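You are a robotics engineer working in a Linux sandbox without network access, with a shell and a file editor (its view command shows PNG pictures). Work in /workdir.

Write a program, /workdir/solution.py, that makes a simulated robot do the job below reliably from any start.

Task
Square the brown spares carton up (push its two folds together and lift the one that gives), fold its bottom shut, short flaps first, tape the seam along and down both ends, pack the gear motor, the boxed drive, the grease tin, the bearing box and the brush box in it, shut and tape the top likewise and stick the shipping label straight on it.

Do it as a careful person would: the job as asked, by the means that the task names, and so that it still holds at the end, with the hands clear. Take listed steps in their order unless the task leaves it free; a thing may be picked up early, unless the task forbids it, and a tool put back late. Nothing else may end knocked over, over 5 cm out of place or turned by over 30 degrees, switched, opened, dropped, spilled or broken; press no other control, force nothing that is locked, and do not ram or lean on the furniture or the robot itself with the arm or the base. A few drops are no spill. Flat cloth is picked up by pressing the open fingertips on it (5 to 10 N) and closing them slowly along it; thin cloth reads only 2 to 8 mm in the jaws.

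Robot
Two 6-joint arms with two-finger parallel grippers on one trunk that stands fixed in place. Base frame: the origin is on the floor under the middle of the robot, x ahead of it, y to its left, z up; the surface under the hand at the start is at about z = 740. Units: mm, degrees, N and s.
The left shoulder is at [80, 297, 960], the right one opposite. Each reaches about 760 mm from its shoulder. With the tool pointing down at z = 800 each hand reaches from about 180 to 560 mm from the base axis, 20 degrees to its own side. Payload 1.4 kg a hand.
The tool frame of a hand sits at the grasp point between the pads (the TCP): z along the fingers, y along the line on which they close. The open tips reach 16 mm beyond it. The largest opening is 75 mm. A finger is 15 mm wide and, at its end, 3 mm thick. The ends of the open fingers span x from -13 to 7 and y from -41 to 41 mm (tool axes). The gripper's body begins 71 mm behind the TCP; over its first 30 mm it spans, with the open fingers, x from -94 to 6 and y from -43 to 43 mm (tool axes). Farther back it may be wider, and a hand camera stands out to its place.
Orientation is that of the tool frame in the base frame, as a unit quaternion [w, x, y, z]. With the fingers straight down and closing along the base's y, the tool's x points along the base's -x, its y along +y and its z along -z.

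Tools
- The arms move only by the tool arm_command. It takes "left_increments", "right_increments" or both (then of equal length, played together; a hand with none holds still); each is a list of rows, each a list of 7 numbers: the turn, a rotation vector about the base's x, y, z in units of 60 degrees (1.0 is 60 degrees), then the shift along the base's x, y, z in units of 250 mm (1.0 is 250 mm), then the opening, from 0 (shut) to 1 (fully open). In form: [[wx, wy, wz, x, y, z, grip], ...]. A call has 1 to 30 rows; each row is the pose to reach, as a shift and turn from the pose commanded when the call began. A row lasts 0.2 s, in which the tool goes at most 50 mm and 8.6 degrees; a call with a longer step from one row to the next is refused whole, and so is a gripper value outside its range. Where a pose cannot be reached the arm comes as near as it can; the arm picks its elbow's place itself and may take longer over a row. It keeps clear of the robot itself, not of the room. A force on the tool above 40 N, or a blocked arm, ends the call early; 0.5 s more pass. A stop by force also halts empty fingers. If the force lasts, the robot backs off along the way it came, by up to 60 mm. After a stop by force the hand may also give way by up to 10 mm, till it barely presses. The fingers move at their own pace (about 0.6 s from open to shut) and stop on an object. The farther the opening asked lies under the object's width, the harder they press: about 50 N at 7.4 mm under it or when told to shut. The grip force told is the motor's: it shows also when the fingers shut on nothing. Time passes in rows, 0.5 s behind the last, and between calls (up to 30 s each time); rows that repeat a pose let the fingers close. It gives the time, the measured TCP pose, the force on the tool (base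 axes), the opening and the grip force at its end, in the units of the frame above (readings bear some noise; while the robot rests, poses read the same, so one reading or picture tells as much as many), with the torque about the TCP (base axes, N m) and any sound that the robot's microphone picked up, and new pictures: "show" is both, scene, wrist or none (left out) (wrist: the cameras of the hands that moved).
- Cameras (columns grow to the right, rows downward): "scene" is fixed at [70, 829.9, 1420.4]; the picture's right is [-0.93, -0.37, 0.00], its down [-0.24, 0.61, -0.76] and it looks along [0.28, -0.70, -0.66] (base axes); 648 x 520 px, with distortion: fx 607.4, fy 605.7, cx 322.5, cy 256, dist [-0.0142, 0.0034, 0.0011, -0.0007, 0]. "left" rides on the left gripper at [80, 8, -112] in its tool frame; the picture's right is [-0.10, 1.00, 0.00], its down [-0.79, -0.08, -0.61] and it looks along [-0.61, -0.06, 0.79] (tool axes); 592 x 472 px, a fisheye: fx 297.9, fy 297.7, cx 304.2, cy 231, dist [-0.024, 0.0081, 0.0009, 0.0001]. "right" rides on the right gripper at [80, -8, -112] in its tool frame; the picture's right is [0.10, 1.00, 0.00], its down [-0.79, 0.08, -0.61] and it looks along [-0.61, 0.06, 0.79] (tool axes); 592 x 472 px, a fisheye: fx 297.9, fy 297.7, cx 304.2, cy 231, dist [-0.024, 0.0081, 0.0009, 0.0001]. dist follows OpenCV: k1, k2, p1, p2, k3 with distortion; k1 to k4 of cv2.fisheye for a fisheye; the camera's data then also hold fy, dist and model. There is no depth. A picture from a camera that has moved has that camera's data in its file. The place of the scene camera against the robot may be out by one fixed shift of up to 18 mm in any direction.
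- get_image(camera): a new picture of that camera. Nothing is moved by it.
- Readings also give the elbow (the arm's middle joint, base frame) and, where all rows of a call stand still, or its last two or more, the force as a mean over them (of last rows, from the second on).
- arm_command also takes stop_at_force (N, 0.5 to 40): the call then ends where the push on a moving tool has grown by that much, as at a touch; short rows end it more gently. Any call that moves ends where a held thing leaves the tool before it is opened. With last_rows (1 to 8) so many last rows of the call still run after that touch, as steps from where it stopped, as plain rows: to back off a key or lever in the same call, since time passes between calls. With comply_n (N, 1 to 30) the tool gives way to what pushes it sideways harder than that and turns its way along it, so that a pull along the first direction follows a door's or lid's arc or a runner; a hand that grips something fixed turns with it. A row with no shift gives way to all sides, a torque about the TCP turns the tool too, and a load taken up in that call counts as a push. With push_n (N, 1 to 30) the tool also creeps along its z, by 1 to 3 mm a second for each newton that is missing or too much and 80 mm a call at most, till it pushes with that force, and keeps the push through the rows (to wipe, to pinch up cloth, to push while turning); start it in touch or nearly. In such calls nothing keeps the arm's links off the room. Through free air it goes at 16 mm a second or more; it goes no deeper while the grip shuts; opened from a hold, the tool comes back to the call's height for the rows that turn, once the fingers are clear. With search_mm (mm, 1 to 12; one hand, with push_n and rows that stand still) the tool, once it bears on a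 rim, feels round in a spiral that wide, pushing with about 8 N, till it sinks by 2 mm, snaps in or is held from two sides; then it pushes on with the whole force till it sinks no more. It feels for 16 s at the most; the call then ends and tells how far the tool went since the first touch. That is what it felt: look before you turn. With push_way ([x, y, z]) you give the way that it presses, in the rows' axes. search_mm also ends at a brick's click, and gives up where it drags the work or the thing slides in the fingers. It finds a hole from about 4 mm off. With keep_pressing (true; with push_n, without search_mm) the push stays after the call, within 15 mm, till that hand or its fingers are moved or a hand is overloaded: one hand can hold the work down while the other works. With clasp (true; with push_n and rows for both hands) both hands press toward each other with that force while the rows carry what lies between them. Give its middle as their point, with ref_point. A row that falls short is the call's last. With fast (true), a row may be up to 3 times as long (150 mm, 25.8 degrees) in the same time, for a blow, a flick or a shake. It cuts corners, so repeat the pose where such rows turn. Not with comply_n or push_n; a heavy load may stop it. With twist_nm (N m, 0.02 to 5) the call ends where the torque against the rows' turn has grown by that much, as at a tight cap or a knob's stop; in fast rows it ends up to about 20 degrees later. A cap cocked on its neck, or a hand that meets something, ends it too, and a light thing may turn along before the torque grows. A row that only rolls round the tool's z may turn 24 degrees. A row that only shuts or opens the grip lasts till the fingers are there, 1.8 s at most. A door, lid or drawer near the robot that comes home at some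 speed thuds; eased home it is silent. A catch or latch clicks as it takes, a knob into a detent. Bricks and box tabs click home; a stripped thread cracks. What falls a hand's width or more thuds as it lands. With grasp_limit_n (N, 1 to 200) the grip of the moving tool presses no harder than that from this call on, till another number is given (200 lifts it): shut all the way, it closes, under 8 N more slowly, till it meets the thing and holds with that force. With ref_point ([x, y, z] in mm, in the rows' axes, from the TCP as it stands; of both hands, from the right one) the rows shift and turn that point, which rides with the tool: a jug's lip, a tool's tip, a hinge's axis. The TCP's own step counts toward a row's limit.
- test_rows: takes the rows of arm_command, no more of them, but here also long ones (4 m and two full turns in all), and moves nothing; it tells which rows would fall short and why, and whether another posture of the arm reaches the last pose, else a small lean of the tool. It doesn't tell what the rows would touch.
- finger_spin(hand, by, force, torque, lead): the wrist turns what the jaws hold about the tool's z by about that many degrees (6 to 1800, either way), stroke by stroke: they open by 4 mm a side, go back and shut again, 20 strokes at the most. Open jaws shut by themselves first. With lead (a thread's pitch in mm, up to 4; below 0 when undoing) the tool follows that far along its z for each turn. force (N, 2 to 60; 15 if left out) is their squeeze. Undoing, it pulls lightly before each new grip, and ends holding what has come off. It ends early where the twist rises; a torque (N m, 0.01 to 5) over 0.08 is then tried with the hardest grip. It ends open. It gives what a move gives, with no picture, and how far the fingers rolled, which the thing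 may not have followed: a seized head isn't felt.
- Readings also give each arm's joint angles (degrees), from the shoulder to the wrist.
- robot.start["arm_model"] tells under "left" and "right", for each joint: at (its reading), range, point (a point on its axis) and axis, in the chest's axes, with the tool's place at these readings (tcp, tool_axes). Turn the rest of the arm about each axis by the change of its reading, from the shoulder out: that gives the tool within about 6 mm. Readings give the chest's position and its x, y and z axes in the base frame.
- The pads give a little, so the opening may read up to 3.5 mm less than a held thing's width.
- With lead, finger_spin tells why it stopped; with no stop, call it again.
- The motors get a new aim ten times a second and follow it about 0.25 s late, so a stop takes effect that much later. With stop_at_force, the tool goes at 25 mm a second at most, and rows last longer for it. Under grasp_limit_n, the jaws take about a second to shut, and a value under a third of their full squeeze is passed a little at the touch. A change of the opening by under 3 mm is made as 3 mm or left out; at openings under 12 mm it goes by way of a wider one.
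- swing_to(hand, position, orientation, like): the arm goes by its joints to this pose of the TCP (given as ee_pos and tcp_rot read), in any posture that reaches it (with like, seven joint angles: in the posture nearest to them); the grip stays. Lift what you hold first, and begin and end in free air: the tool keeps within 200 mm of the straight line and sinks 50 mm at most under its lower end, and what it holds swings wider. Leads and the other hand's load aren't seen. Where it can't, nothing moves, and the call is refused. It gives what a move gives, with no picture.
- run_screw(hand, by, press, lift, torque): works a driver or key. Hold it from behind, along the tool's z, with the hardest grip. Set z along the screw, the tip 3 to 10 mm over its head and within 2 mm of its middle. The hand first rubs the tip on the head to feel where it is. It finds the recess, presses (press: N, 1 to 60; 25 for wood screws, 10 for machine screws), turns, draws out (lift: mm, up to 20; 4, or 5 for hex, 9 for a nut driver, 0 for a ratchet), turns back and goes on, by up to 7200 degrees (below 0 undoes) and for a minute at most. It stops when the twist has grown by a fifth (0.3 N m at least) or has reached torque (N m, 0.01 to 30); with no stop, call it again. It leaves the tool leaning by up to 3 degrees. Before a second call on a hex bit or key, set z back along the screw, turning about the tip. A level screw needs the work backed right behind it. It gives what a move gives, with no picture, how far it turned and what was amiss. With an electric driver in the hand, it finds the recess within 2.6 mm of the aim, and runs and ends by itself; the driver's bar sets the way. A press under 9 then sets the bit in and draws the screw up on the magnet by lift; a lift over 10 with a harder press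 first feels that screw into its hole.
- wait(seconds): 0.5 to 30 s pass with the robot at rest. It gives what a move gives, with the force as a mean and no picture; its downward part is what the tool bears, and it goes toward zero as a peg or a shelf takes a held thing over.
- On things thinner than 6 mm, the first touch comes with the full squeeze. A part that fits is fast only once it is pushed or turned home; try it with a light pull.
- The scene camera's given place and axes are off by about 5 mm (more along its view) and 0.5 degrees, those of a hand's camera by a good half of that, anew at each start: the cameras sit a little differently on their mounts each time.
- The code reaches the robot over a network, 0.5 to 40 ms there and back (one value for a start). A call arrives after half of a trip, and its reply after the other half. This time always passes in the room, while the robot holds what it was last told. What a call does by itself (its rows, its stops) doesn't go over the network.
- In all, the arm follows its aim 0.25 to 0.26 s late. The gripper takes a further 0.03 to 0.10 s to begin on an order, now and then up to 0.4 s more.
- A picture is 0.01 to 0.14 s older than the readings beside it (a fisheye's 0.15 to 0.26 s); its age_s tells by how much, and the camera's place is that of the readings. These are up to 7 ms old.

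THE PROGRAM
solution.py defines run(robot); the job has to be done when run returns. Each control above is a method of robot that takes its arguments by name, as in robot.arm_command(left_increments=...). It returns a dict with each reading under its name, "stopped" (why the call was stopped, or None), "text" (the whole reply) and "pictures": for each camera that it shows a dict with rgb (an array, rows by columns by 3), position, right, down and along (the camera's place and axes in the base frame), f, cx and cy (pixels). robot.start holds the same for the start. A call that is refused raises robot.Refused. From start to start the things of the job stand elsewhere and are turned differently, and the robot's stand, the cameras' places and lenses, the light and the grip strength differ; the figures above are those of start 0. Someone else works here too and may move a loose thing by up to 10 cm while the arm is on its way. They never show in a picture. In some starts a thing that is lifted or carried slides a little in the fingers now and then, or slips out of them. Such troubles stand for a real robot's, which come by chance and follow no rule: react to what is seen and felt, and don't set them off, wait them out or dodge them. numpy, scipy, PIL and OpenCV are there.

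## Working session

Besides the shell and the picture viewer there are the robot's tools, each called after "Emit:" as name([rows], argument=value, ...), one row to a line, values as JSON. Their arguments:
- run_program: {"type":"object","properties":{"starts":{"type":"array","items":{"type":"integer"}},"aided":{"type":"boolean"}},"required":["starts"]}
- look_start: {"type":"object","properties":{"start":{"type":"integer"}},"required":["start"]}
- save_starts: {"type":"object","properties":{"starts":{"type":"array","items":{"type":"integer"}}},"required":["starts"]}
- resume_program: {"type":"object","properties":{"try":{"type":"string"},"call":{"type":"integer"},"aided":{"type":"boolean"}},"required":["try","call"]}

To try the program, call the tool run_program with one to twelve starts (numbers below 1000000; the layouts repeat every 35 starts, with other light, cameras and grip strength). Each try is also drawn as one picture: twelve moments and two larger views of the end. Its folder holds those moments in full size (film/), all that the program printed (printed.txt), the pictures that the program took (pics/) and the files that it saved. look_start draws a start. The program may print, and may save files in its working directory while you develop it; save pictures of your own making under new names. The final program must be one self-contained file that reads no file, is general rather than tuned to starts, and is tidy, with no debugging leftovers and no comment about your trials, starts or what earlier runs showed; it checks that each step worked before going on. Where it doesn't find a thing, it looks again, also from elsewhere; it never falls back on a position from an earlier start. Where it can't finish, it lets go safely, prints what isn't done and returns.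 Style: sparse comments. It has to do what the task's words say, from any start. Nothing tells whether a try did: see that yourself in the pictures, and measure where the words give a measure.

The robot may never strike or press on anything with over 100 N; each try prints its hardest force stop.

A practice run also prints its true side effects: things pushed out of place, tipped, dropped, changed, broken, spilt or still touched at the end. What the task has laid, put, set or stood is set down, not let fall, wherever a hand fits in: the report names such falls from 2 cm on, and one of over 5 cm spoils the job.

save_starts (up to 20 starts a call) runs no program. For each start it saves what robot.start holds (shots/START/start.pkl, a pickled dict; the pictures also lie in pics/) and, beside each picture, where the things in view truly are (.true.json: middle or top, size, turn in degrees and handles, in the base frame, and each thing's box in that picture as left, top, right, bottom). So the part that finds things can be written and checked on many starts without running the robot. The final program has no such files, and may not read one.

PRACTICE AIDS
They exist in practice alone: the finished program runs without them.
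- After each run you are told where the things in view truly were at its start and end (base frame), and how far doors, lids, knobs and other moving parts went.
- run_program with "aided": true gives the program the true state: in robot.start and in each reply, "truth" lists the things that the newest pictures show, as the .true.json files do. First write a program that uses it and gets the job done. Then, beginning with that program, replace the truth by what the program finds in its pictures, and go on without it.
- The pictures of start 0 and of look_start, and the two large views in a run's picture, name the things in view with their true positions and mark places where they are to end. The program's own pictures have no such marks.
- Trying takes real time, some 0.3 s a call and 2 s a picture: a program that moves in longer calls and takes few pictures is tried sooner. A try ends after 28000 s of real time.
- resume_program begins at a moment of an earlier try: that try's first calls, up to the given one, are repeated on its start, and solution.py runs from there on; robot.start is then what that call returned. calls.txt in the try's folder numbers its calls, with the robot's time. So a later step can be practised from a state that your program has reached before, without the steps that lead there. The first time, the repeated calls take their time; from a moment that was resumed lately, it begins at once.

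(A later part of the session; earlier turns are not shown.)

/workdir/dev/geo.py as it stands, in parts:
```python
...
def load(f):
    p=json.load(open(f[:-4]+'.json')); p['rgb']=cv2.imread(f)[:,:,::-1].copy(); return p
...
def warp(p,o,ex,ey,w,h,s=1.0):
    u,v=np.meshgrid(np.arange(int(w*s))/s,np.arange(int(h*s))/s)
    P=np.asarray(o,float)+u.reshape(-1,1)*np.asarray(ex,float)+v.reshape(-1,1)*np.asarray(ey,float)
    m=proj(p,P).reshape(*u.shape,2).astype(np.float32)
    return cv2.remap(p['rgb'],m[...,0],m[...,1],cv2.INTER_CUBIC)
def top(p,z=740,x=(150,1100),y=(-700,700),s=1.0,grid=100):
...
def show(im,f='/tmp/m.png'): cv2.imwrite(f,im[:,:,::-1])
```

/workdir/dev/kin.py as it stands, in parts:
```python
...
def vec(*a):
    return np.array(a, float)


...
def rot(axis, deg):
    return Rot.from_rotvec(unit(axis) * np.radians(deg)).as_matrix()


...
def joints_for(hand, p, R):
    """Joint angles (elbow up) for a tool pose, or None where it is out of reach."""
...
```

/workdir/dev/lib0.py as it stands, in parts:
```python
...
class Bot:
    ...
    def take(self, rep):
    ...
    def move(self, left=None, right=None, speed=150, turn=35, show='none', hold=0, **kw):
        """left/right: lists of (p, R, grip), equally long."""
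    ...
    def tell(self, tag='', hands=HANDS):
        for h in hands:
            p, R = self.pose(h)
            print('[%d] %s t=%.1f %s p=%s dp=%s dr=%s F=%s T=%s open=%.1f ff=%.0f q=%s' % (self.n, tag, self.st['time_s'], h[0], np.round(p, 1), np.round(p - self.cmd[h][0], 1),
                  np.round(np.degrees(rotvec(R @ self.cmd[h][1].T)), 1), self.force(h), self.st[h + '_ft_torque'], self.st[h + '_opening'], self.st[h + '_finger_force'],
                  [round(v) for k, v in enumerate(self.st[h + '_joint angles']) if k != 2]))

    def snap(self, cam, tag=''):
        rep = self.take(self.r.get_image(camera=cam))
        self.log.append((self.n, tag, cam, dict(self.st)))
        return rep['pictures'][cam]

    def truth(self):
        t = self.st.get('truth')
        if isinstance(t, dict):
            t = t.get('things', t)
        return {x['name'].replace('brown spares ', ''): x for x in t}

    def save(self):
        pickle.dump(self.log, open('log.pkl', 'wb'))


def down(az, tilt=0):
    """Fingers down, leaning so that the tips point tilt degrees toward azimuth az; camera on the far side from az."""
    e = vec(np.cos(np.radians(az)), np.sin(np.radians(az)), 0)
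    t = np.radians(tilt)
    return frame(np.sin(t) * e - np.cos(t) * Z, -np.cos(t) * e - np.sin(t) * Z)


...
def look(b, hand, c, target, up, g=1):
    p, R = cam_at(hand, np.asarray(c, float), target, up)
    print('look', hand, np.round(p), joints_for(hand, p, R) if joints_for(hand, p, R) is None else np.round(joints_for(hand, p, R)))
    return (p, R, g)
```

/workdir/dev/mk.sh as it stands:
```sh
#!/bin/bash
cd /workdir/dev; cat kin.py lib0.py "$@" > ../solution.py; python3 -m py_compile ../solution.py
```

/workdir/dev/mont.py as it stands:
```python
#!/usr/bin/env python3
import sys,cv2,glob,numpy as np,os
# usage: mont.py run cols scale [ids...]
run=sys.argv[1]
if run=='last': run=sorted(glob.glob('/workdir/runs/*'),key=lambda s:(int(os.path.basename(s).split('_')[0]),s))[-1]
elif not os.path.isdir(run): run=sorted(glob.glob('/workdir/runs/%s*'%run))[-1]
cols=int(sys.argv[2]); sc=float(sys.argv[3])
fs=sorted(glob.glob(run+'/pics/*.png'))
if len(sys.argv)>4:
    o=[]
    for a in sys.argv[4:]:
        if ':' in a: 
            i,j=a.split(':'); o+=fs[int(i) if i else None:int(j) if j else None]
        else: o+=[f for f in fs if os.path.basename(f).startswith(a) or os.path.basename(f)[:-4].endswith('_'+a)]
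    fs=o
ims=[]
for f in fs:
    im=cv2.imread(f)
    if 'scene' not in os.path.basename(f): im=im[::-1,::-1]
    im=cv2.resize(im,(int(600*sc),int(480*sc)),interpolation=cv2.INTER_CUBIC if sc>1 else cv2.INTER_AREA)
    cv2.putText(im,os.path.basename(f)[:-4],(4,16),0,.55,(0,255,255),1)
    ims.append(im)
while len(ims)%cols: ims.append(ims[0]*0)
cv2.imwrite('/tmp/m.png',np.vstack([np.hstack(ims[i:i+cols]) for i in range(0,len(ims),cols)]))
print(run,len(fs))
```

View /tmp/m.png

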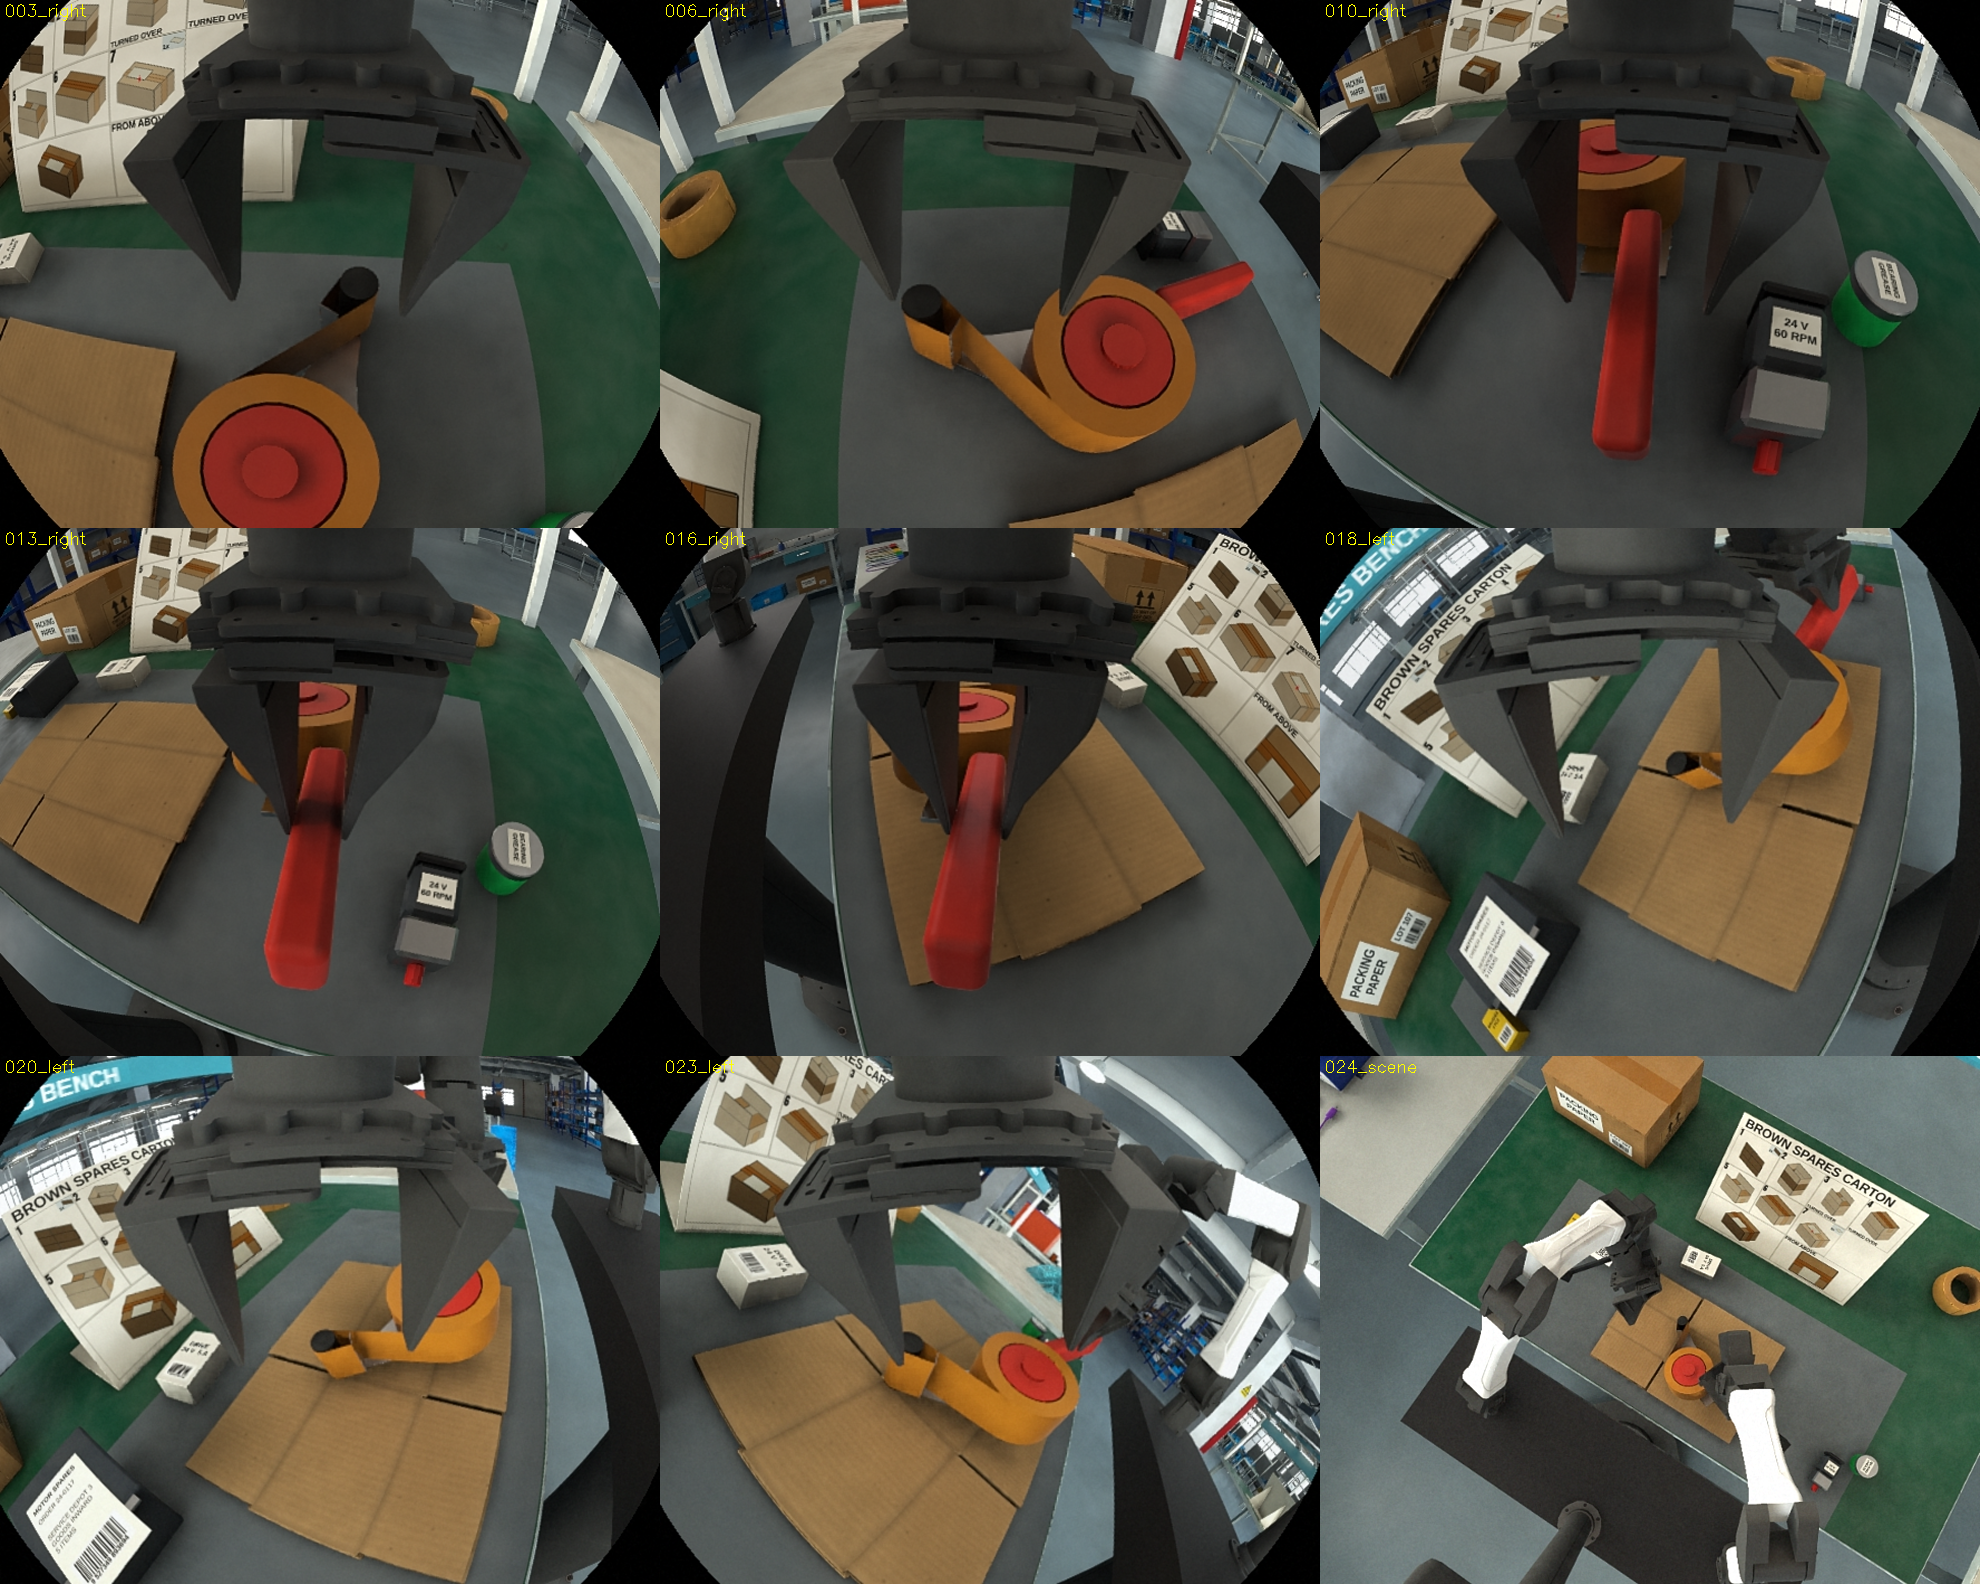

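```bash
cd /workdir; cut -c1-260 runs/006_start5/printed.txt | head -30; cd dev; python3 -c "
from geo import *
a=top(load('../runs/006_start5/pics/003_right.png'),z=794,x=(380,600),y=(-350,-200),s=4,grid=20)
b=top(load('../runs/006_start5/pics/006_right.png'),z=794,x=(380,600),y=(-350,-200),s=4,grid=20)
c=cv2.resize(load('../runs/006_start5/pics/006_right.png')['rgb'][::-1,::-1][220:396,190:340],None,fx=5,fy=5,interpolation=cv2.INTER_CUBIC)
im=np.hstack([a,b,c]); show(np.clip((im/255.)**.6*255,0,255).astype(np.uint8))
"
```

```text
!! REACH right 7 9 [ 532. -295.  850.] None
[2]  t=3.7 r p=[ 533.4 -297.9  856.9] dp=[-11.6  -7.9  26.9] dr=[ 0.  -5.8  0.2] F=[-4.4 -0.6 -0.1] T=[0.03, -0.09, 0.02] open=75.0 ff=0 q=[0, 68, 27, 84, 90, 0]
[4]  t=7.6 r p=[ 527.1 -294.2  848.2] dp=[-17.9  -4.2  23.2] dr=[-3.4  0.9  0.7] F=[ 3.8 -0.4  0.4] T=[0.01, 0.03, 0.02] open=75.0 ff=0 q=[-3, 48, 66, 66, 93, 96]
[7]  t=13.7 r p=[ 328.4 -332.3  794.2] dp=[-16.6  -7.3  26.2] dr=[ 0.5 -3.5 -0. ] F=[0.1 1.1 1.2] T=[0.0, 0.0, 0.02] open=60.0 ff=0 q=[-5, 20, 126, 30, 89, -15]
[9]  t=15.6 r p=[ 328.  -331.7  793.3] dp=[-17.   -6.7  25.3] dr=[ 0.5 -3.5  0.3] F=[-0.1  0.3  0.3] T=[-0.14, -0.01, 0.04] open=21.8 ff=52 q=[-5, 20, 126, 30, 89, -15]
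[10]  t=16.9 r p=[ 316.8 -330.8  877.9] dp=[-28.2  -5.8  17.9] dr=[ 0.6 -0.3  0.3] F=[-1.   0.8 -4.4] T=[-0.1, 0.38, 0.01] open=21.8 ff=52 q=[-5, 11, 117, 52, 90, -15]
{'name': 'red tape gun', 'centre': [391.0, -300.0, 831.0], 'size': [307.0, 125.0, 58.0], 'yaw': 9.0, 'tilt': 16, 'foot_top_z': [759.0, 903.0], 'handles': [[305.0, -331.0, 856.0]]}
[12]  t=19.2 r p=[ 321.3 -139.7  878. ] dp=[-23.7 -14.7  18. ] dr=[ 1.1  0.1 -0.5] F=[-2.1 -2.9 -3.5] T=[-0.36, -0.07, -0.1] open=21.8 ff=52 q=[36, 19, 106, 54, 89, -34]
{'name': 'red tape gun', 'centre': [331.0, -67.0, 828.0], 'size': [307.0, 125.0, 58.0], 'yaw': 68.0, 'tilt': 18, 'foot_top_z': [750.0, 905.0], 'handles': [[314.0, -155.0, 857.0]]}
look left [359.  86. 928.] [ 50.  30.  85.  65. 121. -14.]
[14]  t=21.8 l p=[347.1 135.8 940.9] dp=[-12.   49.7  13.3] dr=[-5.9  2.  11.9] F=[-0.5  1.8 -0.1] T=[-0.03, 0.0, -0.02] open=75.0 ff=0 q=[43, 21, 92, 66, 115, -9]
[14]  t=21.8 r p=[ 321.  -138.9  878.7] dp=[-24.  -13.9  18.7] dr=[ 1.1 -0.1 -0.2] F=[-0.7 -0.1 -3.4] T=[-0.35, -0.01, -0.02] open=21.8 ff=52 q=[36, 19, 106, 54, 89, -34]
look left [377.  98. 902.] [ 38.  15. 107.  38.  94. -32.]
[16]  t=23.3 l p=[367.2 145.7 914.7] dp=[-10.   47.5  12.7] dr=[-3.8  8.1  9.9] F=[ 1.6 -1.2  0.2] T=[0.01, 0.05, 0.03] open=75.0 ff=0 q=[29, 11, 107, 47, 87, -29]
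[16]  t=23.3 r p=[ 321.  -138.8  878.7] dp=[-24.  -13.8  18.7] dr=[ 1.1 -0.1 -0.2] F=[-1.  -0.1 -4.5] T=[-0.28, -0.01, 0.04] open=21.8 ff=51 q=[36, 19, 106, 54, 89, -34]
look left [388. 102. 885.] [ 17.  37.  84.  63.  46. -43.]
[18]  t=25.5 l p=[376.1 150.8 898.7] dp=[-11.5  49.   13.2] dr=[ 1.  12.   5.1] F=[-2.7  0.6  0.8] T=[0.05, -0.03, -0.02] open=75.0 ff=0 q=[10, 40, 79, 79, 45, -47]
[18]  t=25.5 r p=[ 320.9 -138.6  878.7] dp=[-24.1 -13.6  18.7] dr=[ 1.1 -0.1 -0.2] F=[-0.5 -1.1 -3.7] T=[-0.32, 0.02, 0.0] open=21.8 ff=52 q=[36, 19, 106, 54, 89, -34]
{'name': 'red tape gun', 'centre': [331.0, -67.0, 828.0], 'size': [307.0, 125.0, 58.0], 'yaw': 68.0, 'tilt': 19, 'foot_top_z': [750.0, 905.0], 'handles': [[314.0, -155.0, 857.0]]}
```

View /tmp/m.png

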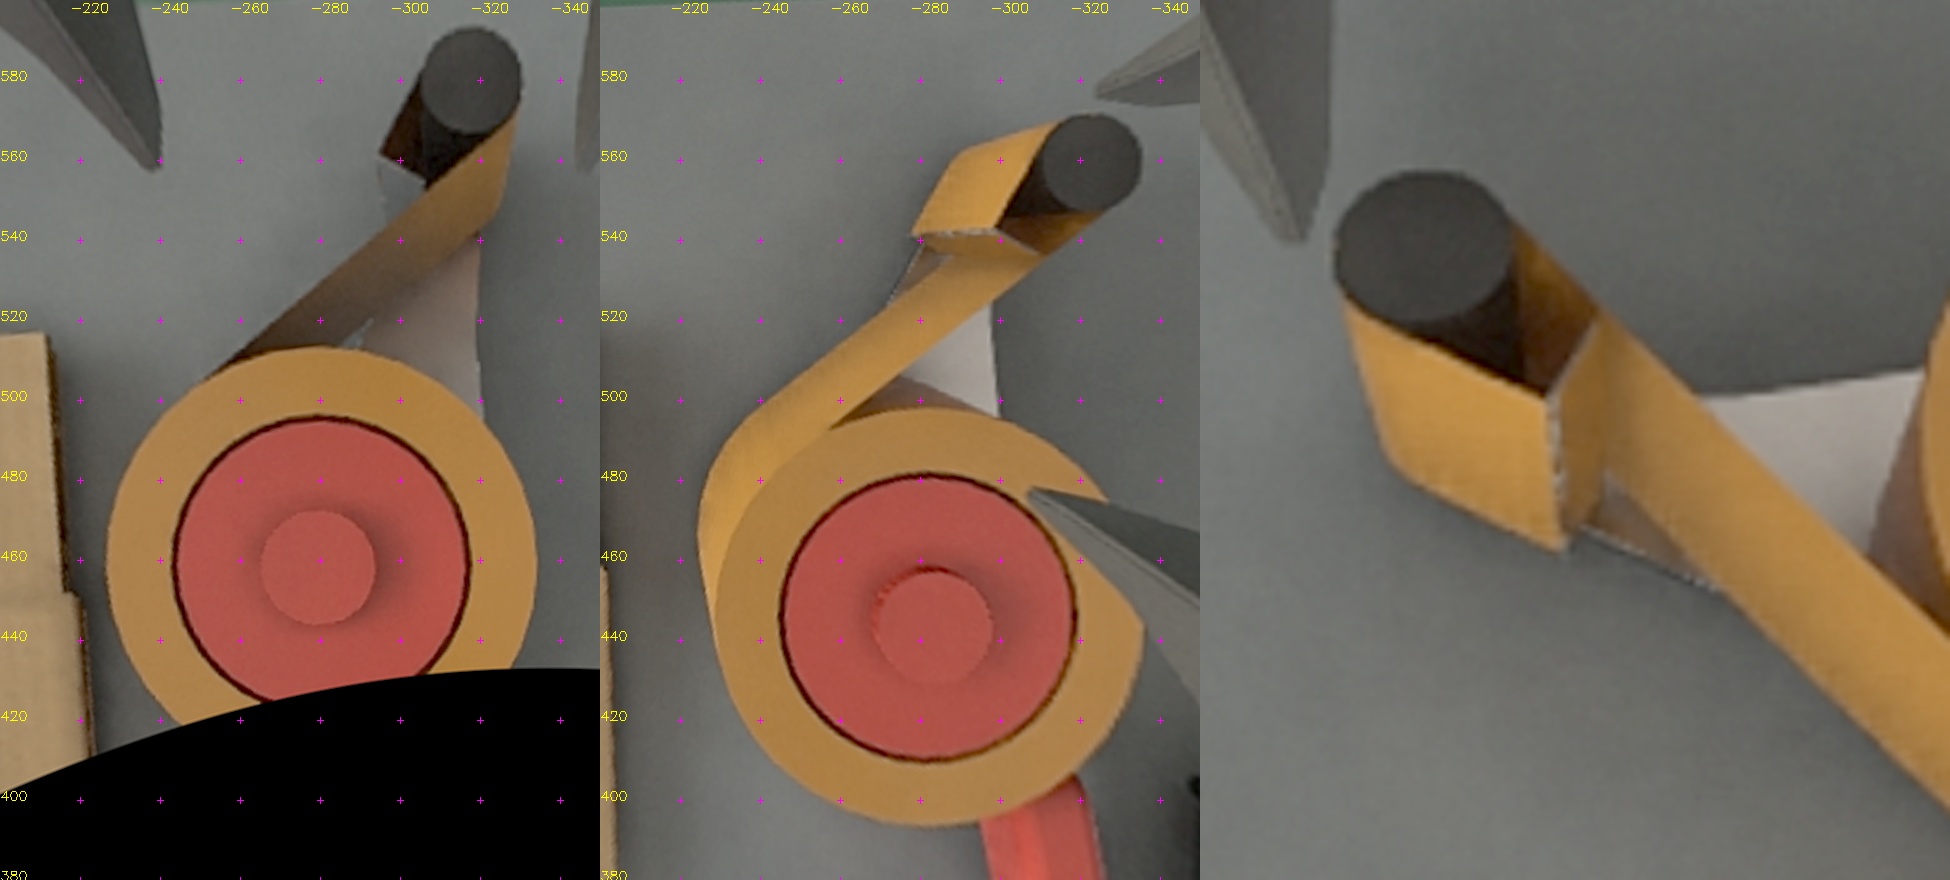

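```bash
cd /workdir; cat >> dev/lib0.py <<'E'

def carton(b, tag='', cam='scene'):
    if cam:
        b.snap(cam, tag)
    t = b.truth()
    c = t.get('carton')
    s = '' if c is None else 'c=%s yaw=%s tilt=%s' % (c['centre'], c['yaw'], c['tilt'])
    print('   CARTON', tag, s, ' '.join('%s=%d' % (''.join(w[0] for w in k.split()[1:]), v['now']) for k, v in sorted(t.items()) if 'now' in v))
    return t

E
cat > dev/e3.py <<'E'
def run(robot):
    b = Bot(robot)
    RL = rot(X, -35) @ down(0)
    RR = rot(X, 15) @ down(0)
    tip = lambda p, R, g=0: (p - 16 * R[:, 2], R, g)
    b.move(left=[tip(vec(385,220,850), RL), tip(vec(385,215,755), RL)], right=[tip(vec(385,-212,870), RR),tip(vec(385,-212,755), RR)]); b.tell()
    b.move(left=[tip(vec(385,215,738), RL)], right=[tip(vec(385,-212,738), RR)], speed=30); b.tell()
    b.snap('left'); b.snap('right')
    b.move(left=[tip(vec(385,192,738), RL)], right=[tip(vec(385,-190,738), RR)], speed=30); b.tell()
    carton(b)
    arc = lambda a, r=153: vec(385, -35 - r * np.cos(np.radians(a)), 742 + r * np.sin(np.radians(a)))
    for a0, a1 in [(0,10),(10,30),(30,60),(60,90)]:
        b.move(right=[tip(arc(a), rot(X, 15 + a/3) @ down(0)) for a in np.linspace(a0,a1,4)[1:]], speed=60); b.tell()
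        carton(b)
    b.snap('left'); b.snap('right')
    b.move(right=[tip(arc(90)+vec(0,-100,30), rot(X, 45) @ down(0))], speed=60); b.tell()
    carton(b)
    b.take(robot.wait(seconds=5))
    carton(b)
    b.save()
E
dev/mk.sh e3.py
```

```text
(no output)
```

Emit:
run_program(starts=[5], aided=true)

```text
start 5: the program ran to its end; ended at 21 s after 20 calls; force stops 0; side effects: so label is still touched; picture: runs/007_start5/film.png
truly, at the start (base frame, mm): brown spares carton middle [385.0, 80.0, 742.0], turned -90.0 degrees; gear motor middle [311.0, -405.0, 760.0], turned -94.0 degrees; brown spares carton inside top [340.0, 80.0, 823.0], turned -90.0 degrees; boxed drive middle [587.0, 87.0, 756.0], turned -173.0 degrees; grease tin middle [374.0, -472.0, 760.0], turned 178.0 degrees; bearing box middle [252.0, 440.0, 754.0], turned -60.0 degrees; brush box middle [502.0, 400.0, 751.0], turned -91.0 degrees; shipping label middle [505.0, 295.0, 815.0], turned -90.0 degrees; label feeder middle [531.0, 295.0, 777.0], turned -90.0 degrees; brown spares carton left wall middle [385.0, 115.0, 748.0], turned to 2.0 degrees (shut 90.0, open 0.0); red tape gun middle [409.0, -296.0, 769.0], turned 10.0 degrees; brown spares carton left bottom flap middle [298.0, 115.0, 748.0], turned to 0.0 degrees (shut 90.0, open 0.0); brown spares carton left top flap middle [472.0, 115.0, 748.0], turned to 0.0 degrees (shut 90.0, open 0.0); brown spares carton front bottom flap middle [294.0, 80.0, 742.0], turned to 0.0 degrees (shut 90.0, open 0.0); brown spares carton front top flap middle [476.0, 80.0, 742.0], turned to 0.0 degrees (shut 90.0, open 0.0); brown spares carton right bottom flap middle [298.0, -115.0, 745.0], turned to -0.0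 degrees (shut 90.0, open 0.0)
truly, at the end (base frame, mm): brown spares carton middle [386.0, 85.0, 742.0], turned -91.0 degrees; gear motor middle [311.0, -405.0, 760.0], turned -94.0 degrees; brown spares carton inside top [342.0, 85.0, 823.0], turned -91.0 degrees; boxed drive middle [587.0, 87.0, 756.0], turned -173.0 degrees; grease tin middle [374.0, -472.0, 760.0], turned 178.0 degrees; bearing box middle [252.0, 440.0, 754.0], turned -60.0 degrees; brush box middle [502.0, 400.0, 751.0], turned -91.0 degrees; shipping label middle [505.0, 294.0, 822.0], turned -90.0 degrees; brown spares carton left wall middle [387.0, 120.0, 748.0], turned to 2.0 degrees (shut 90.0, open 0.0); brown spares carton left top flap middle [474.0, 119.0, 748.0], turned to 0.0 degrees (shut 90.0, open 0.0); brown spares carton left bottom flap middle [299.0, 121.0, 748.0], turned to 0.0 degrees (shut 90.0, open 0.0); label feeder middle [531.0, 295.0, 777.0], turned -90.0 degrees; brown spares carton front top flap middle [477.0, 84.0, 742.0], turned to -0.0 degrees (shut 90.0, open 0.0); brown spares carton front bottom flap middle [295.0, 86.0, 742.0], turned to -0.0 degrees (shut 90.0, open 0.0); brown spares carton right wall middle [384.0, -110.0, 745.0], turned to 2.0 degrees (shut 90.0, open 0.0); brown spares carton back wall middle [384.0, -75.0, 751.0], turned to 178.0 degrees (shut 90.0, open 0.0)
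truly, parts that move: brown spares carton left wall turns from 90 (shut) to 0 (open) degrees: 2 at the start, 2 to 2 on the way, 2 at the end; brown spares carton left bottom flap turns from 90 (shut) to 0 (open) degrees: 0 at the start, 0 to 0 on the way, 0 at the end; brown spares carton left top flap turns from 90 (shut) to 0 (open) degrees: 0 at the start, 0 to 0 on the way, 0 at the end; brown spares carton front bottom flap turns from 90 (shut) to 0 (open) degrees: 0 at the start, 0 to 0 on the way, -0 at the end; brown spares carton front top flap turns from 90 (shut) to 0 (open) degrees: 0 at the start, 0 to 0 on the way, -0 at the end; brown spares carton right bottom flap turns from 90 (shut) to 0 (open) degrees: -0 at the start, -0 to -0 on the way, -0 at the end; brown spares carton right wall turns from 90 (shut) to 0 (open) degrees: 2 at the start, 2 to 2 on the way, 2 at the end; brown spares carton back wall turns from 90 (shut) to 0 (open) degrees: 178 at the start, 178 to 178 on the way, 178 at the end
78, 1.15] open=0.0 ff=40 q=[-3, 39, 107, 35, 54, 1]
[5]  t=5.6 r p=[ 387.7 -194.8  755.9] dp=[ 2.7 -0.7  2.4] dr=[ 0.4 -0.5  0.2] F=[ 0.6 -0.1 -0.5] T=[-0.01, -0.01, 0.04] open=0.0 ff=40 q=[9, 40, 108, 30, 75, 10]
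   CARTON  c=[386.0, 83.0, 742.0] yaw=-91.0 tilt=0 bbf=0 btf=0 bw=178 lbf=0 ltf=0 lw=2 rbf=0 rw=2
[7]  t=7.0 l p=[388.3 219.3 789.2] dp=[ 3.3 18.1 38.1] dr=[-1.   1.5  3.6] F=[-9.4 12.5 24.5] T=[0.74, -1.63, 1.14] open=0.0 ff=40 q=[-3, 39, 107, 35, 54, 1]
[7]  t=7.0 r p=[ 383.3 -189.3  781.9] dp=[-1.7  1.4 -1.9] dr=[-0.4  0.1  0.1] F=[ 1.6  0.9 -1. ] T=[0.01, 0.01, 0.01] open=0.0 ff=40 q=[9, 36, 108, 34, 72, 10]
   CARTON  c=[386.0, 85.0, 742.0] yaw=-91.0 tilt=0 bbf=0 btf=0 bw=178 lbf=0 ltf=0 lw=2 rbf=0 rw=2
[9]  t=8.7 l p=[388.3 219.3 789.1] dp=[ 3.3 18.1 38. ] dr=[-0.9  1.4  3.5] F=[-8.3 12.1 23.9] T=[0.84, -1.72, 1.14] open=0.0 ff=39 q=[-3, 39, 107, 35, 54, 1]
[9]  t=8.7 r p=[ 383.6 -176.1  830.6] dp=[-1.4 -1.8 -2.4] dr=[-0.4  0.4  0.1] F=[ 0.5  0.1 -1.5] T=[-0.01, -0.01, -0.01] open=0.0 ff=40 q=[8, 30, 105, 41, 66, 9]
   CARTON  c=[386.0, 85.0, 742.0] yaw=-91.0 tilt=0 bbf=0 btf=0 bw=178 lbf=0 ltf=0 lw=2 rbf=0 rw=2
[11]  t=11.1 l p=[388.4 219.1 789.1] dp=[ 3.4 17.9 38. ] dr=[-0.9  1.4  3.5] F=[-10.   12.4  23.4] T=[0.77, -1.68, 1.1] open=0.0 ff=39 q=[-3, 39, 107, 35, 54, 1]
[11]  t=11.1 r p=[ 384.5 -122.   884.7] dp=[-0.5 -1.3 -2.9] dr=[-0.3  0.4 -0. ] F=[-0.8 -1.1 -0.4] T=[-0.04, -0.03, 0.03] open=0.0 ff=40 q=[13, 26, 101, 44, 56, 15]
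   CARTON  c=[386.0, 85.0, 742.0] yaw=-91.0 tilt=0 bbf=0 btf=0 bw=178 lbf=0 ltf=0 lw=2 rbf=0 rw=2
[13]  t=13.4 l p=[388.4 219.  789.1] dp=[ 3.4 17.8 38. ] dr=[-0.9  1.4  3.5] F=[-8.2 12.7 23.7] T=[0.75, -1.68, 1.08] open=0.0 ff=40 q=[-3, 39, 107, 35, 54, 1]
[13]  t=13.4 r p=[385.7 -46.7 907.6] dp=[ 0.7 -0.4  1.3] dr=[-0.3 -0.4 -0.2] F=[ 0.2 -0.1  0.6] T=[-0.01, -0.01, 0.02] open=0.0 ff=40 q=[20, 26, 101, 33, 49, 28]
   CARTON  c=[386.0, 85.0, 742.0] yaw=-91.0 tilt=0 btf=0 bw=178 fbf=0 ftf=0 lbf=0 ltf=0 lw=2 rw=2
[17]  t=15.8 l p=[388.5 218.9 789. ] dp=[ 3.5 17.7 37.9] dr=[-0.9  1.2  3.6] F=[-7.8 12.5 24.4] T=[0.73, -1.63, 1.15] open=0.0 ff=39 q=[-3, 39, 107, 35, 54, 1]
[17]  t=15.8 r p=[ 383.9 -145.5  933.1] dp=[-1.1  0.8 -3.2] dr=[-0.6  0.6 -0.1] F=[-1.9  1.2 -0.2] T=[-0.01, -0.01, -0.01] open=0.0 ff=40 q=[6, 23, 98, 53, 46, 8]
   CARTON  c=[386.0, 85.0, 742.0] yaw=-91.0 tilt=0 btf=0 bw=178 fbf=0 ftf=0 lbf=0 ltf=0 lw=2
   CARTON  c=[386.0, 85.0, 742.0] yaw=-91.0 tilt=0 btf=0 bw=178 fbf=0 ftf=0 lbf=0 ltf=0 lw=2
```

```bash
cd /workdir; dev/mont.py last 4 .8 3:; cut -c1-200 $(ls -d runs/* | tail -1)/printed.txt | head -12
```

```text
/workdir/runs/007_start5 11
[1]  t=3.2 l p=[386.  226.  787.5] dp=[ 1.   1.8 19.4] dr=[-0.6 -0.5  0.3] F=[-4.4  3.  12.3] T=[0.43, -0.86, 0.33] open=0.0 ff=40 q=[-4, 39, 107, 36, 54, -4]
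[1]  t=3.2 r p=[ 387.6 -213.4  776.4] dp=[2.6 2.7 5.9] dr=[ 0.3 -0.5  0.3] F=[-2.7  0.5  2.8] T=[-0.08, -0.15, 0.06] open=0.0 ff=40 q=[7, 36, 107, 34, 75, 7]
[2]  t=4.3 l p=[386.8 224.3 787.8] dp=[ 1.8  0.1 36.7] dr=[-2.4 -0.3  0.9] F=[-8.8  5.7 21.1] T=[0.74, -1.54, 0.67] open=0.0 ff=39 q=[-4, 39, 107, 36, 53, -4]
[2]  t=4.3 r p=[ 389.9 -209.2  768.6] dp=[ 4.9  6.9 15.1] dr=[ 2.2 -0.8  0.2] F=[-0.7  1.7  7.1] T=[-0.1, -0.19, 0.02] open=0.0 ff=40 q=[6, 38, 108, 32, 73, 6]
[5]  t=5.6 l p=[388.3 219.3 789.2] dp=[ 3.3 18.1 38.1] dr=[-1.   1.5  3.6] F=[-9.1 12.2 24.7] T=[0.76, -1.78, 1.15] open=0.0 ff=40 q=[-3, 39, 107, 35, 54, 1]
[5]  t=5.6 r p=[ 387.7 -194.8  755.9] dp=[ 2.7 -0.7  2.4] dr=[ 0.4 -0.5  0.2] F=[ 0.6 -0.1 -0.5] T=[-0.01, -0.01, 0.04] open=0.0 ff=40 q=[9, 40, 108, 30, 75, 10]
   CARTON  c=[386.0, 83.0, 742.0] yaw=-91.0 tilt=0 bbf=0 btf=0 bw=178 lbf=0 ltf=0 lw=2 rbf=0 rw=2
[7]  t=7.0 l p=[388.3 219.3 789.2] dp=[ 3.3 18.1 38.1] dr=[-1.   1.5  3.6] F=[-9.4 12.5 24.5] T=[0.74, -1.63, 1.14] open=0.0 ff=40 q=[-3, 39, 107, 35, 54, 1]
[7]  t=7.0 r p=[ 383.3 -189.3  781.9] dp=[-1.7  1.4 -1.9] dr=[-0.4  0.1  0.1] F=[ 1.6  0.9 -1. ] T=[0.01, 0.01, 0.01] open=0.0 ff=40 q=[9, 36, 108, 34, 72, 10]
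   CARTON  c=[386.0, 85.0, 742.0] yaw=-91.0 tilt=0 bbf=0 btf=0 bw=178 lbf=0 ltf=0 lw=2 rbf=0 rw=2
[9]  t=8.7 l p=[388.3 219.3 789.1] dp=[ 3.3 18.1 38. ] dr=[-0.9  1.4  3.5] F=[-8.3 12.1 23.9] T=[0.84, -1.72, 1.14] open=0.0 ff=39 q=[-3, 39, 107, 35, 54, 1]
[9]  t=8.7 r p=[ 383.6 -176.1  830.6] dp=[-1.4 -1.8 -2.4] dr=[-0.4  0.4  0.1] F=[ 0.5  0.1 -1.5] T=[-0.01, -0.01, -0.01] open=0.0 ff=40 q=[8, 30, 105, 41, 66, 9]
```

View /tmp/m.png

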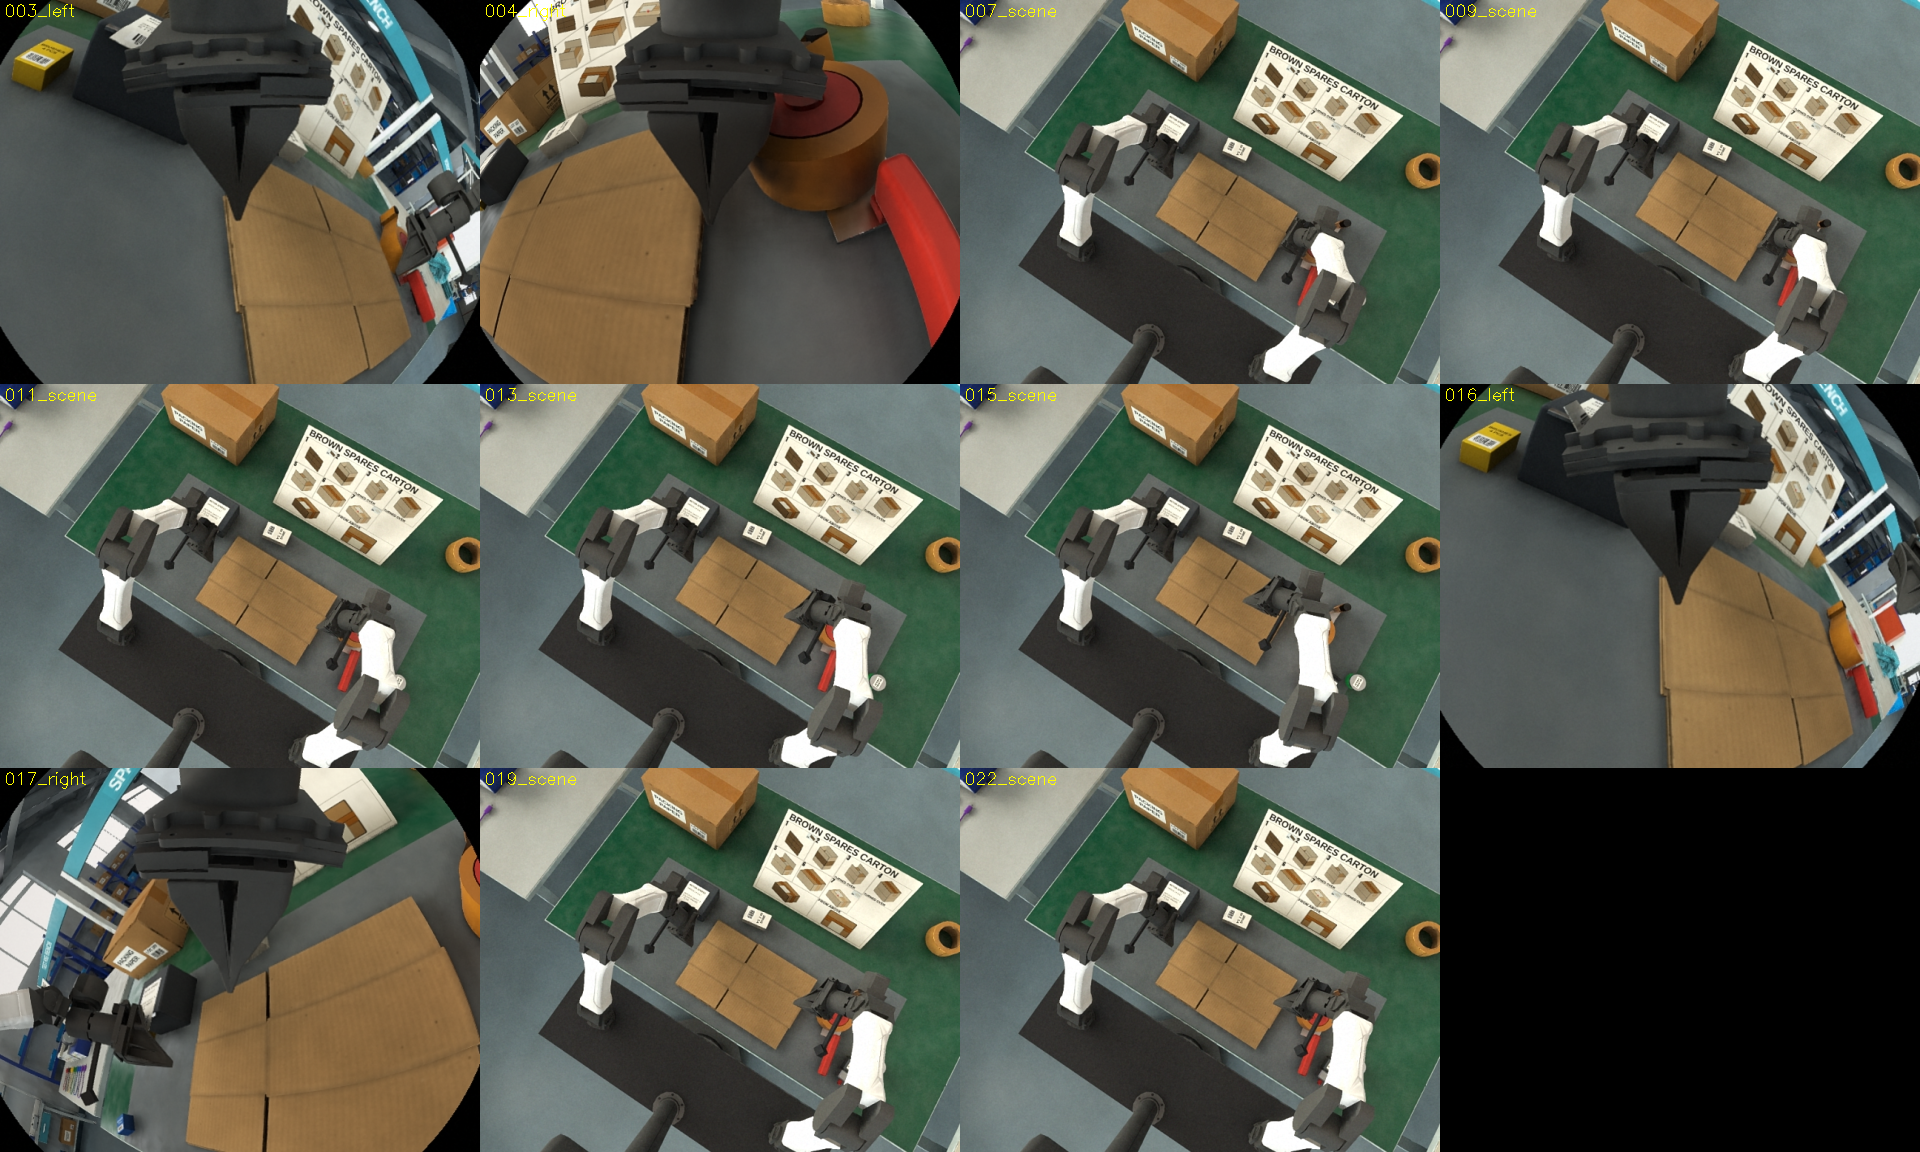

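```bash
cd /workdir; cat > dev/e4.py <<'E'
def run(robot):
    b = Bot(robot)
    b.move(left=[(vec(300,330,1000), down(0,0), 1)], right=[(vec(330,-300,950), down(0,0), 1)])
    P = vec(340,-130,860)
    L = look(b,'left',vec(380,170,950),vec(380,-130,950),Z)
    b.move(left=[(vec(350,250,1000), down(-70,30), 1), L], right=[(P, down(0,0), 1)]); b.tell(); b.snap('left','xz_open')
    b.move(right=[(vec(380,-170,860), down(90,0), 1)]); b.tell(); b.snap('left','yz_open')
    b.move(right=[(vec(380,-170,860), down(90,0), 0)],hold=4); b.tell(); b.snap('left','yz_shut'); b.snap('right')
    b.move(right=[(P, down(0,0), 0),(vec(380,-130,860), down(-80,0), 0)]); b.tell(); b.snap('left','yz_shut2')
    b.snap('scene')
    b.save()
E
dev/mk.sh e4.py; cd dev;  python3 - <<'E'
from kin import *
exec(open('lib0.py').read())
look(None,'left',vec(380,170,950),vec(380,-130,950),Z)
look(None,'left',vec(330,170,950),vec(380,-130,950),Z)
print(joints_for('right',vec(380,-130,860), down(-80,0)))
E
```

```text
look left [380.  32. 945.] [ 27.  14. 106.  30.  45. -45.]
look left [353.  34. 945.] [ 30.   4. 119.  17.  52. -31.]
[ 21.13690254  22.55018086 105.437846    52.01197314  90.
 101.13690254]
```

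Emit:
run_program(starts=[5])

```text
start 5: the program ran to its end; ended at 17 s after 12 calls; force stops 0; side effects: none; picture: runs/008_start5/film.png
truly, at the start (base frame, mm): brown spares carton middle [385.0, 80.0, 742.0], turned -90.0 degrees; gear motor middle [311.0, -405.0, 760.0], turned -94.0 degrees; brown spares carton inside top [340.0, 80.0, 823.0], turned -90.0 degrees; boxed drive middle [587.0, 87.0, 756.0], turned -173.0 degrees; grease tin middle [374.0, -472.0, 760.0], turned 178.0 degrees; bearing box middle [252.0, 440.0, 754.0], turned -60.0 degrees; brush box middle [502.0, 400.0, 751.0], turned -91.0 degrees; shipping label middle [505.0, 295.0, 815.0], turned -90.0 degrees; label feeder middle [531.0, 295.0, 777.0], turned -90.0 degrees; brown spares carton left wall middle [385.0, 115.0, 748.0], turned to 2.0 degrees (shut 90.0, open 0.0); red tape gun middle [409.0, -296.0, 769.0], turned 10.0 degrees; brown spares carton left bottom flap middle [298.0, 115.0, 748.0], turned to 0.0 degrees (shut 90.0, open 0.0); brown spares carton left top flap middle [472.0, 115.0, 748.0], turned to 0.0 degrees (shut 90.0, open 0.0); brown spares carton front bottom flap middle [294.0, 80.0, 742.0], turned to 0.0 degrees (shut 90.0, open 0.0); brown spares carton front top flap middle [476.0, 80.0, 742.0], turned to 0.0 degrees (shut 90.0, open 0.0); brown spares carton right bottom flap middle [298.0, -115.0, 745.0], turned to -0.0 degrees (shut 90.0, open 0.0)
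truly, at the end (base frame, mm): gear motor middle [311.0, -405.0, 760.0], turned -94.0 degrees; brown spares carton inside top [340.0, 80.0, 823.0], turned -90.0 degrees; boxed drive middle [587.0, 87.0, 756.0], turned -173.0 degrees; grease tin middle [374.0, -472.0, 760.0], turned 178.0 degrees; bearing box middle [252.0, 440.0, 754.0], turned -60.0 degrees; brush box middle [502.0, 400.0, 751.0], turned -91.0 degrees; shipping label middle [505.0, 295.0, 815.0], turned -90.0 degrees; brown spares carton back wall middle [385.0, -80.0, 751.0], turned to 178.0 degrees (shut 90.0, open 0.0); brown spares carton back bottom flap middle [294.0, -80.0, 751.0], turned to 0.0 degrees (shut 90.0, open 0.0); brown spares carton back top flap middle [476.0, -80.0, 751.0], turned to 0.0 degrees (shut 90.0, open 0.0); red tape gun middle [409.0, -296.0, 769.0], turned 10.0 degrees; brown spares carton left wall middle [385.0, 115.0, 748.0], turned to 2.0 degrees (shut 90.0, open 0.0); brown spares carton front bottom flap middle [294.0, 80.0, 742.0], turned to 0.0 degrees (shut 90.0, open 0.0); brown spares carton left bottom flap middle [298.0, 115.0, 748.0], turned to 0.0 degrees (shut 90.0, open 0.0); brown spares carton front top flap middle [476.0, 80.0, 742.0], turned to 0.0 degrees (shut 90.0, open 0.0); brown spares carton left top flap middle [472.0, 115.0, 748.0], turned to 0.0 degrees (shut 90.0, open 0.0)
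truly, parts that move: brown spares carton left wall turns from 90 (shut) to 0 (open) degrees: 2 at the start, 2 to 2 on the way, 2 at the end; brown spares carton left bottom flap turns from 90 (shut) to 0 (open) degrees: 0 at the start, 0 to 0 on the way, 0 at the end; brown spares carton left top flap turns from 90 (shut) to 0 (open) degrees: 0 at the start, 0 to 0 on the way, 0 at the end; brown spares carton front bottom flap turns from 90 (shut) to 0 (open) degrees: 0 at the start, 0 to 0 on the way, 0 at the end; brown spares carton front top flap turns from 90 (shut) to 0 (open) degrees: 0 at the start, 0 to 0 on the way, 0 at the end; brown spares carton right bottom flap turns from 90 (shut) to 0 (open) degrees: -0 at the start, -0 to -0 on the way, -0 at the end; brown spares carton right wall turns from 90 (shut) to 0 (open) degrees: 2 at the start, 2 to 2 on the way, 2 at the end; brown spares carton back bottom flap turns from 90 (shut) to 0 (open) degrees: 0 at the start, 0 to 0 on the way, 0 at the end
look left [380.  32. 945.] [ 27.  14. 106.  30.  45. -45.]
[2]  t=5.9 l p=[380.3  34.3 945.5] dp=[0.4 2.1 0.3] dr=[ 0.5  0.2 -0. ] F=[-0.9  1.3  0.2] T=[0.01, -0.01, 0.01] open=75.0 ff=0 q=[26, 14, 106, 31, 45, -45]
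[2]  t=5.9 r p=[ 339.8 -131.2  861.9] dp=[-0.2 -1.2  1.9] dr=[0.3 0.3 0.1] F=[-0.5  0.   0.2] T=[0.02, 0.01, -0.02] open=75.0 ff=0 q=[27, 25, 101, 54, 90, 27]
[4]  t=9.1 l p=[382.   33.5 946.5] dp=[2.1 1.3 1.3] dr=[ 0.2 -0.3  0.1] F=[ 1.1 -0.2  0.2] T=[0.0, -0.01, 0.01] open=75.0 ff=0 q=[26, 14, 106, 30, 45, -45]
[4]  t=9.1 r p=[ 378.8 -169.2  857.8] dp=[-1.2  0.8 -2.2] dr=[-0.2  0.2  0. ] F=[-2.1 -1.1  0.3] T=[-0.02, 0.0, -0.03] open=75.0 ff=0 q=[29, 26, 102, 53, 90, -61]
[6]  t=11.0 l p=[381.9  33.5 946.4] dp=[2.  1.3 1.2] dr=[ 0.2 -0.3  0.1] F=[ 0.5 -0.4  0.1] T=[0.01, 0.01, 0.03] open=75.0 ff=0 q=[26, 14, 106, 30, 45, -45]
[6]  t=11.0 r p=[ 379.8 -169.7  858.9] dp=[-0.2  0.3 -1.1] dr=[-0.2  0.1 -0.1] F=[-0.9  0.4 -0.7] T=[0.03, 0.0, -0.01] open=0.0 ff=40 q=[29, 25, 102, 53, 90, -61]
[10]  t=17.2 l p=[381.8  33.4 946.3] dp=[1.9 1.2 1.1] dr=[ 0.2 -0.3  0.1] F=[-0.7  0.3 -0.2] T=[0.03, 0.0, -0.02] open=75.0 ff=0 q=[26, 14, 106, 30, 45, -45]
[10]  t=17.2 r p=[ 379.9 -128.3  859. ] dp=[-0.1  1.7 -1. ] dr=[-0.1  0.1  0.6] F=[ 2.3  0.2 -0.3] T=[-0.05, 0.0, 0.05] open=0.0 ff=40 q=[21, 23, 105, 52, 90, 101]
```

```bash
cd /workdir/dev; cat > sil.py <<'E'
from geo import *
from kin import *
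import pickle,sys
run=sorted(glob.glob('../runs/*'))[-1]
log=pickle.load(open(run+'/log.pkl','rb'))
ims=[]
for n,tag,cam,st in log:
    if cam!='left': continue
    p=st['pictures']['left']; q=st['right_tcp_rot']; R=Rot.from_quat([*q[1:],q[0]]).as_matrix(); t=np.array(st['right_ee_pos'])
    if tag.startswith('xz'): im=warp(p,t+R@vec(-160,0,-300),R[:,0],R[:,2],280,340,2).copy(); x0=-160
    else: im=warp(p,t+R@vec(-44,-110,-300),R[:,1],R[:,2],220,340,2).copy(); x0=-110
    im=np.clip((im/255.)**.6*255,0,255).astype(np.uint8)
    for u in range(-160,140,20):
        for v in range(-300,40,20): cv2.drawMarker(im,((u-x0)*2,(v+300)*2),(255,0,255) if u and v else (0,255,0),0,4)
        if u%40==0: cv2.putText(im,str(u),((u-x0)*2-10,675),0,.4,(255,255,0),1)
    for v in range(-280,40,40): cv2.putText(im,str(v),(0,(v+300)*2),0,.4,(255,255,0),1)
    ims.append(im)
show(np.hstack(ims))
E
python3 sil.py
```

```text
(no output)
```

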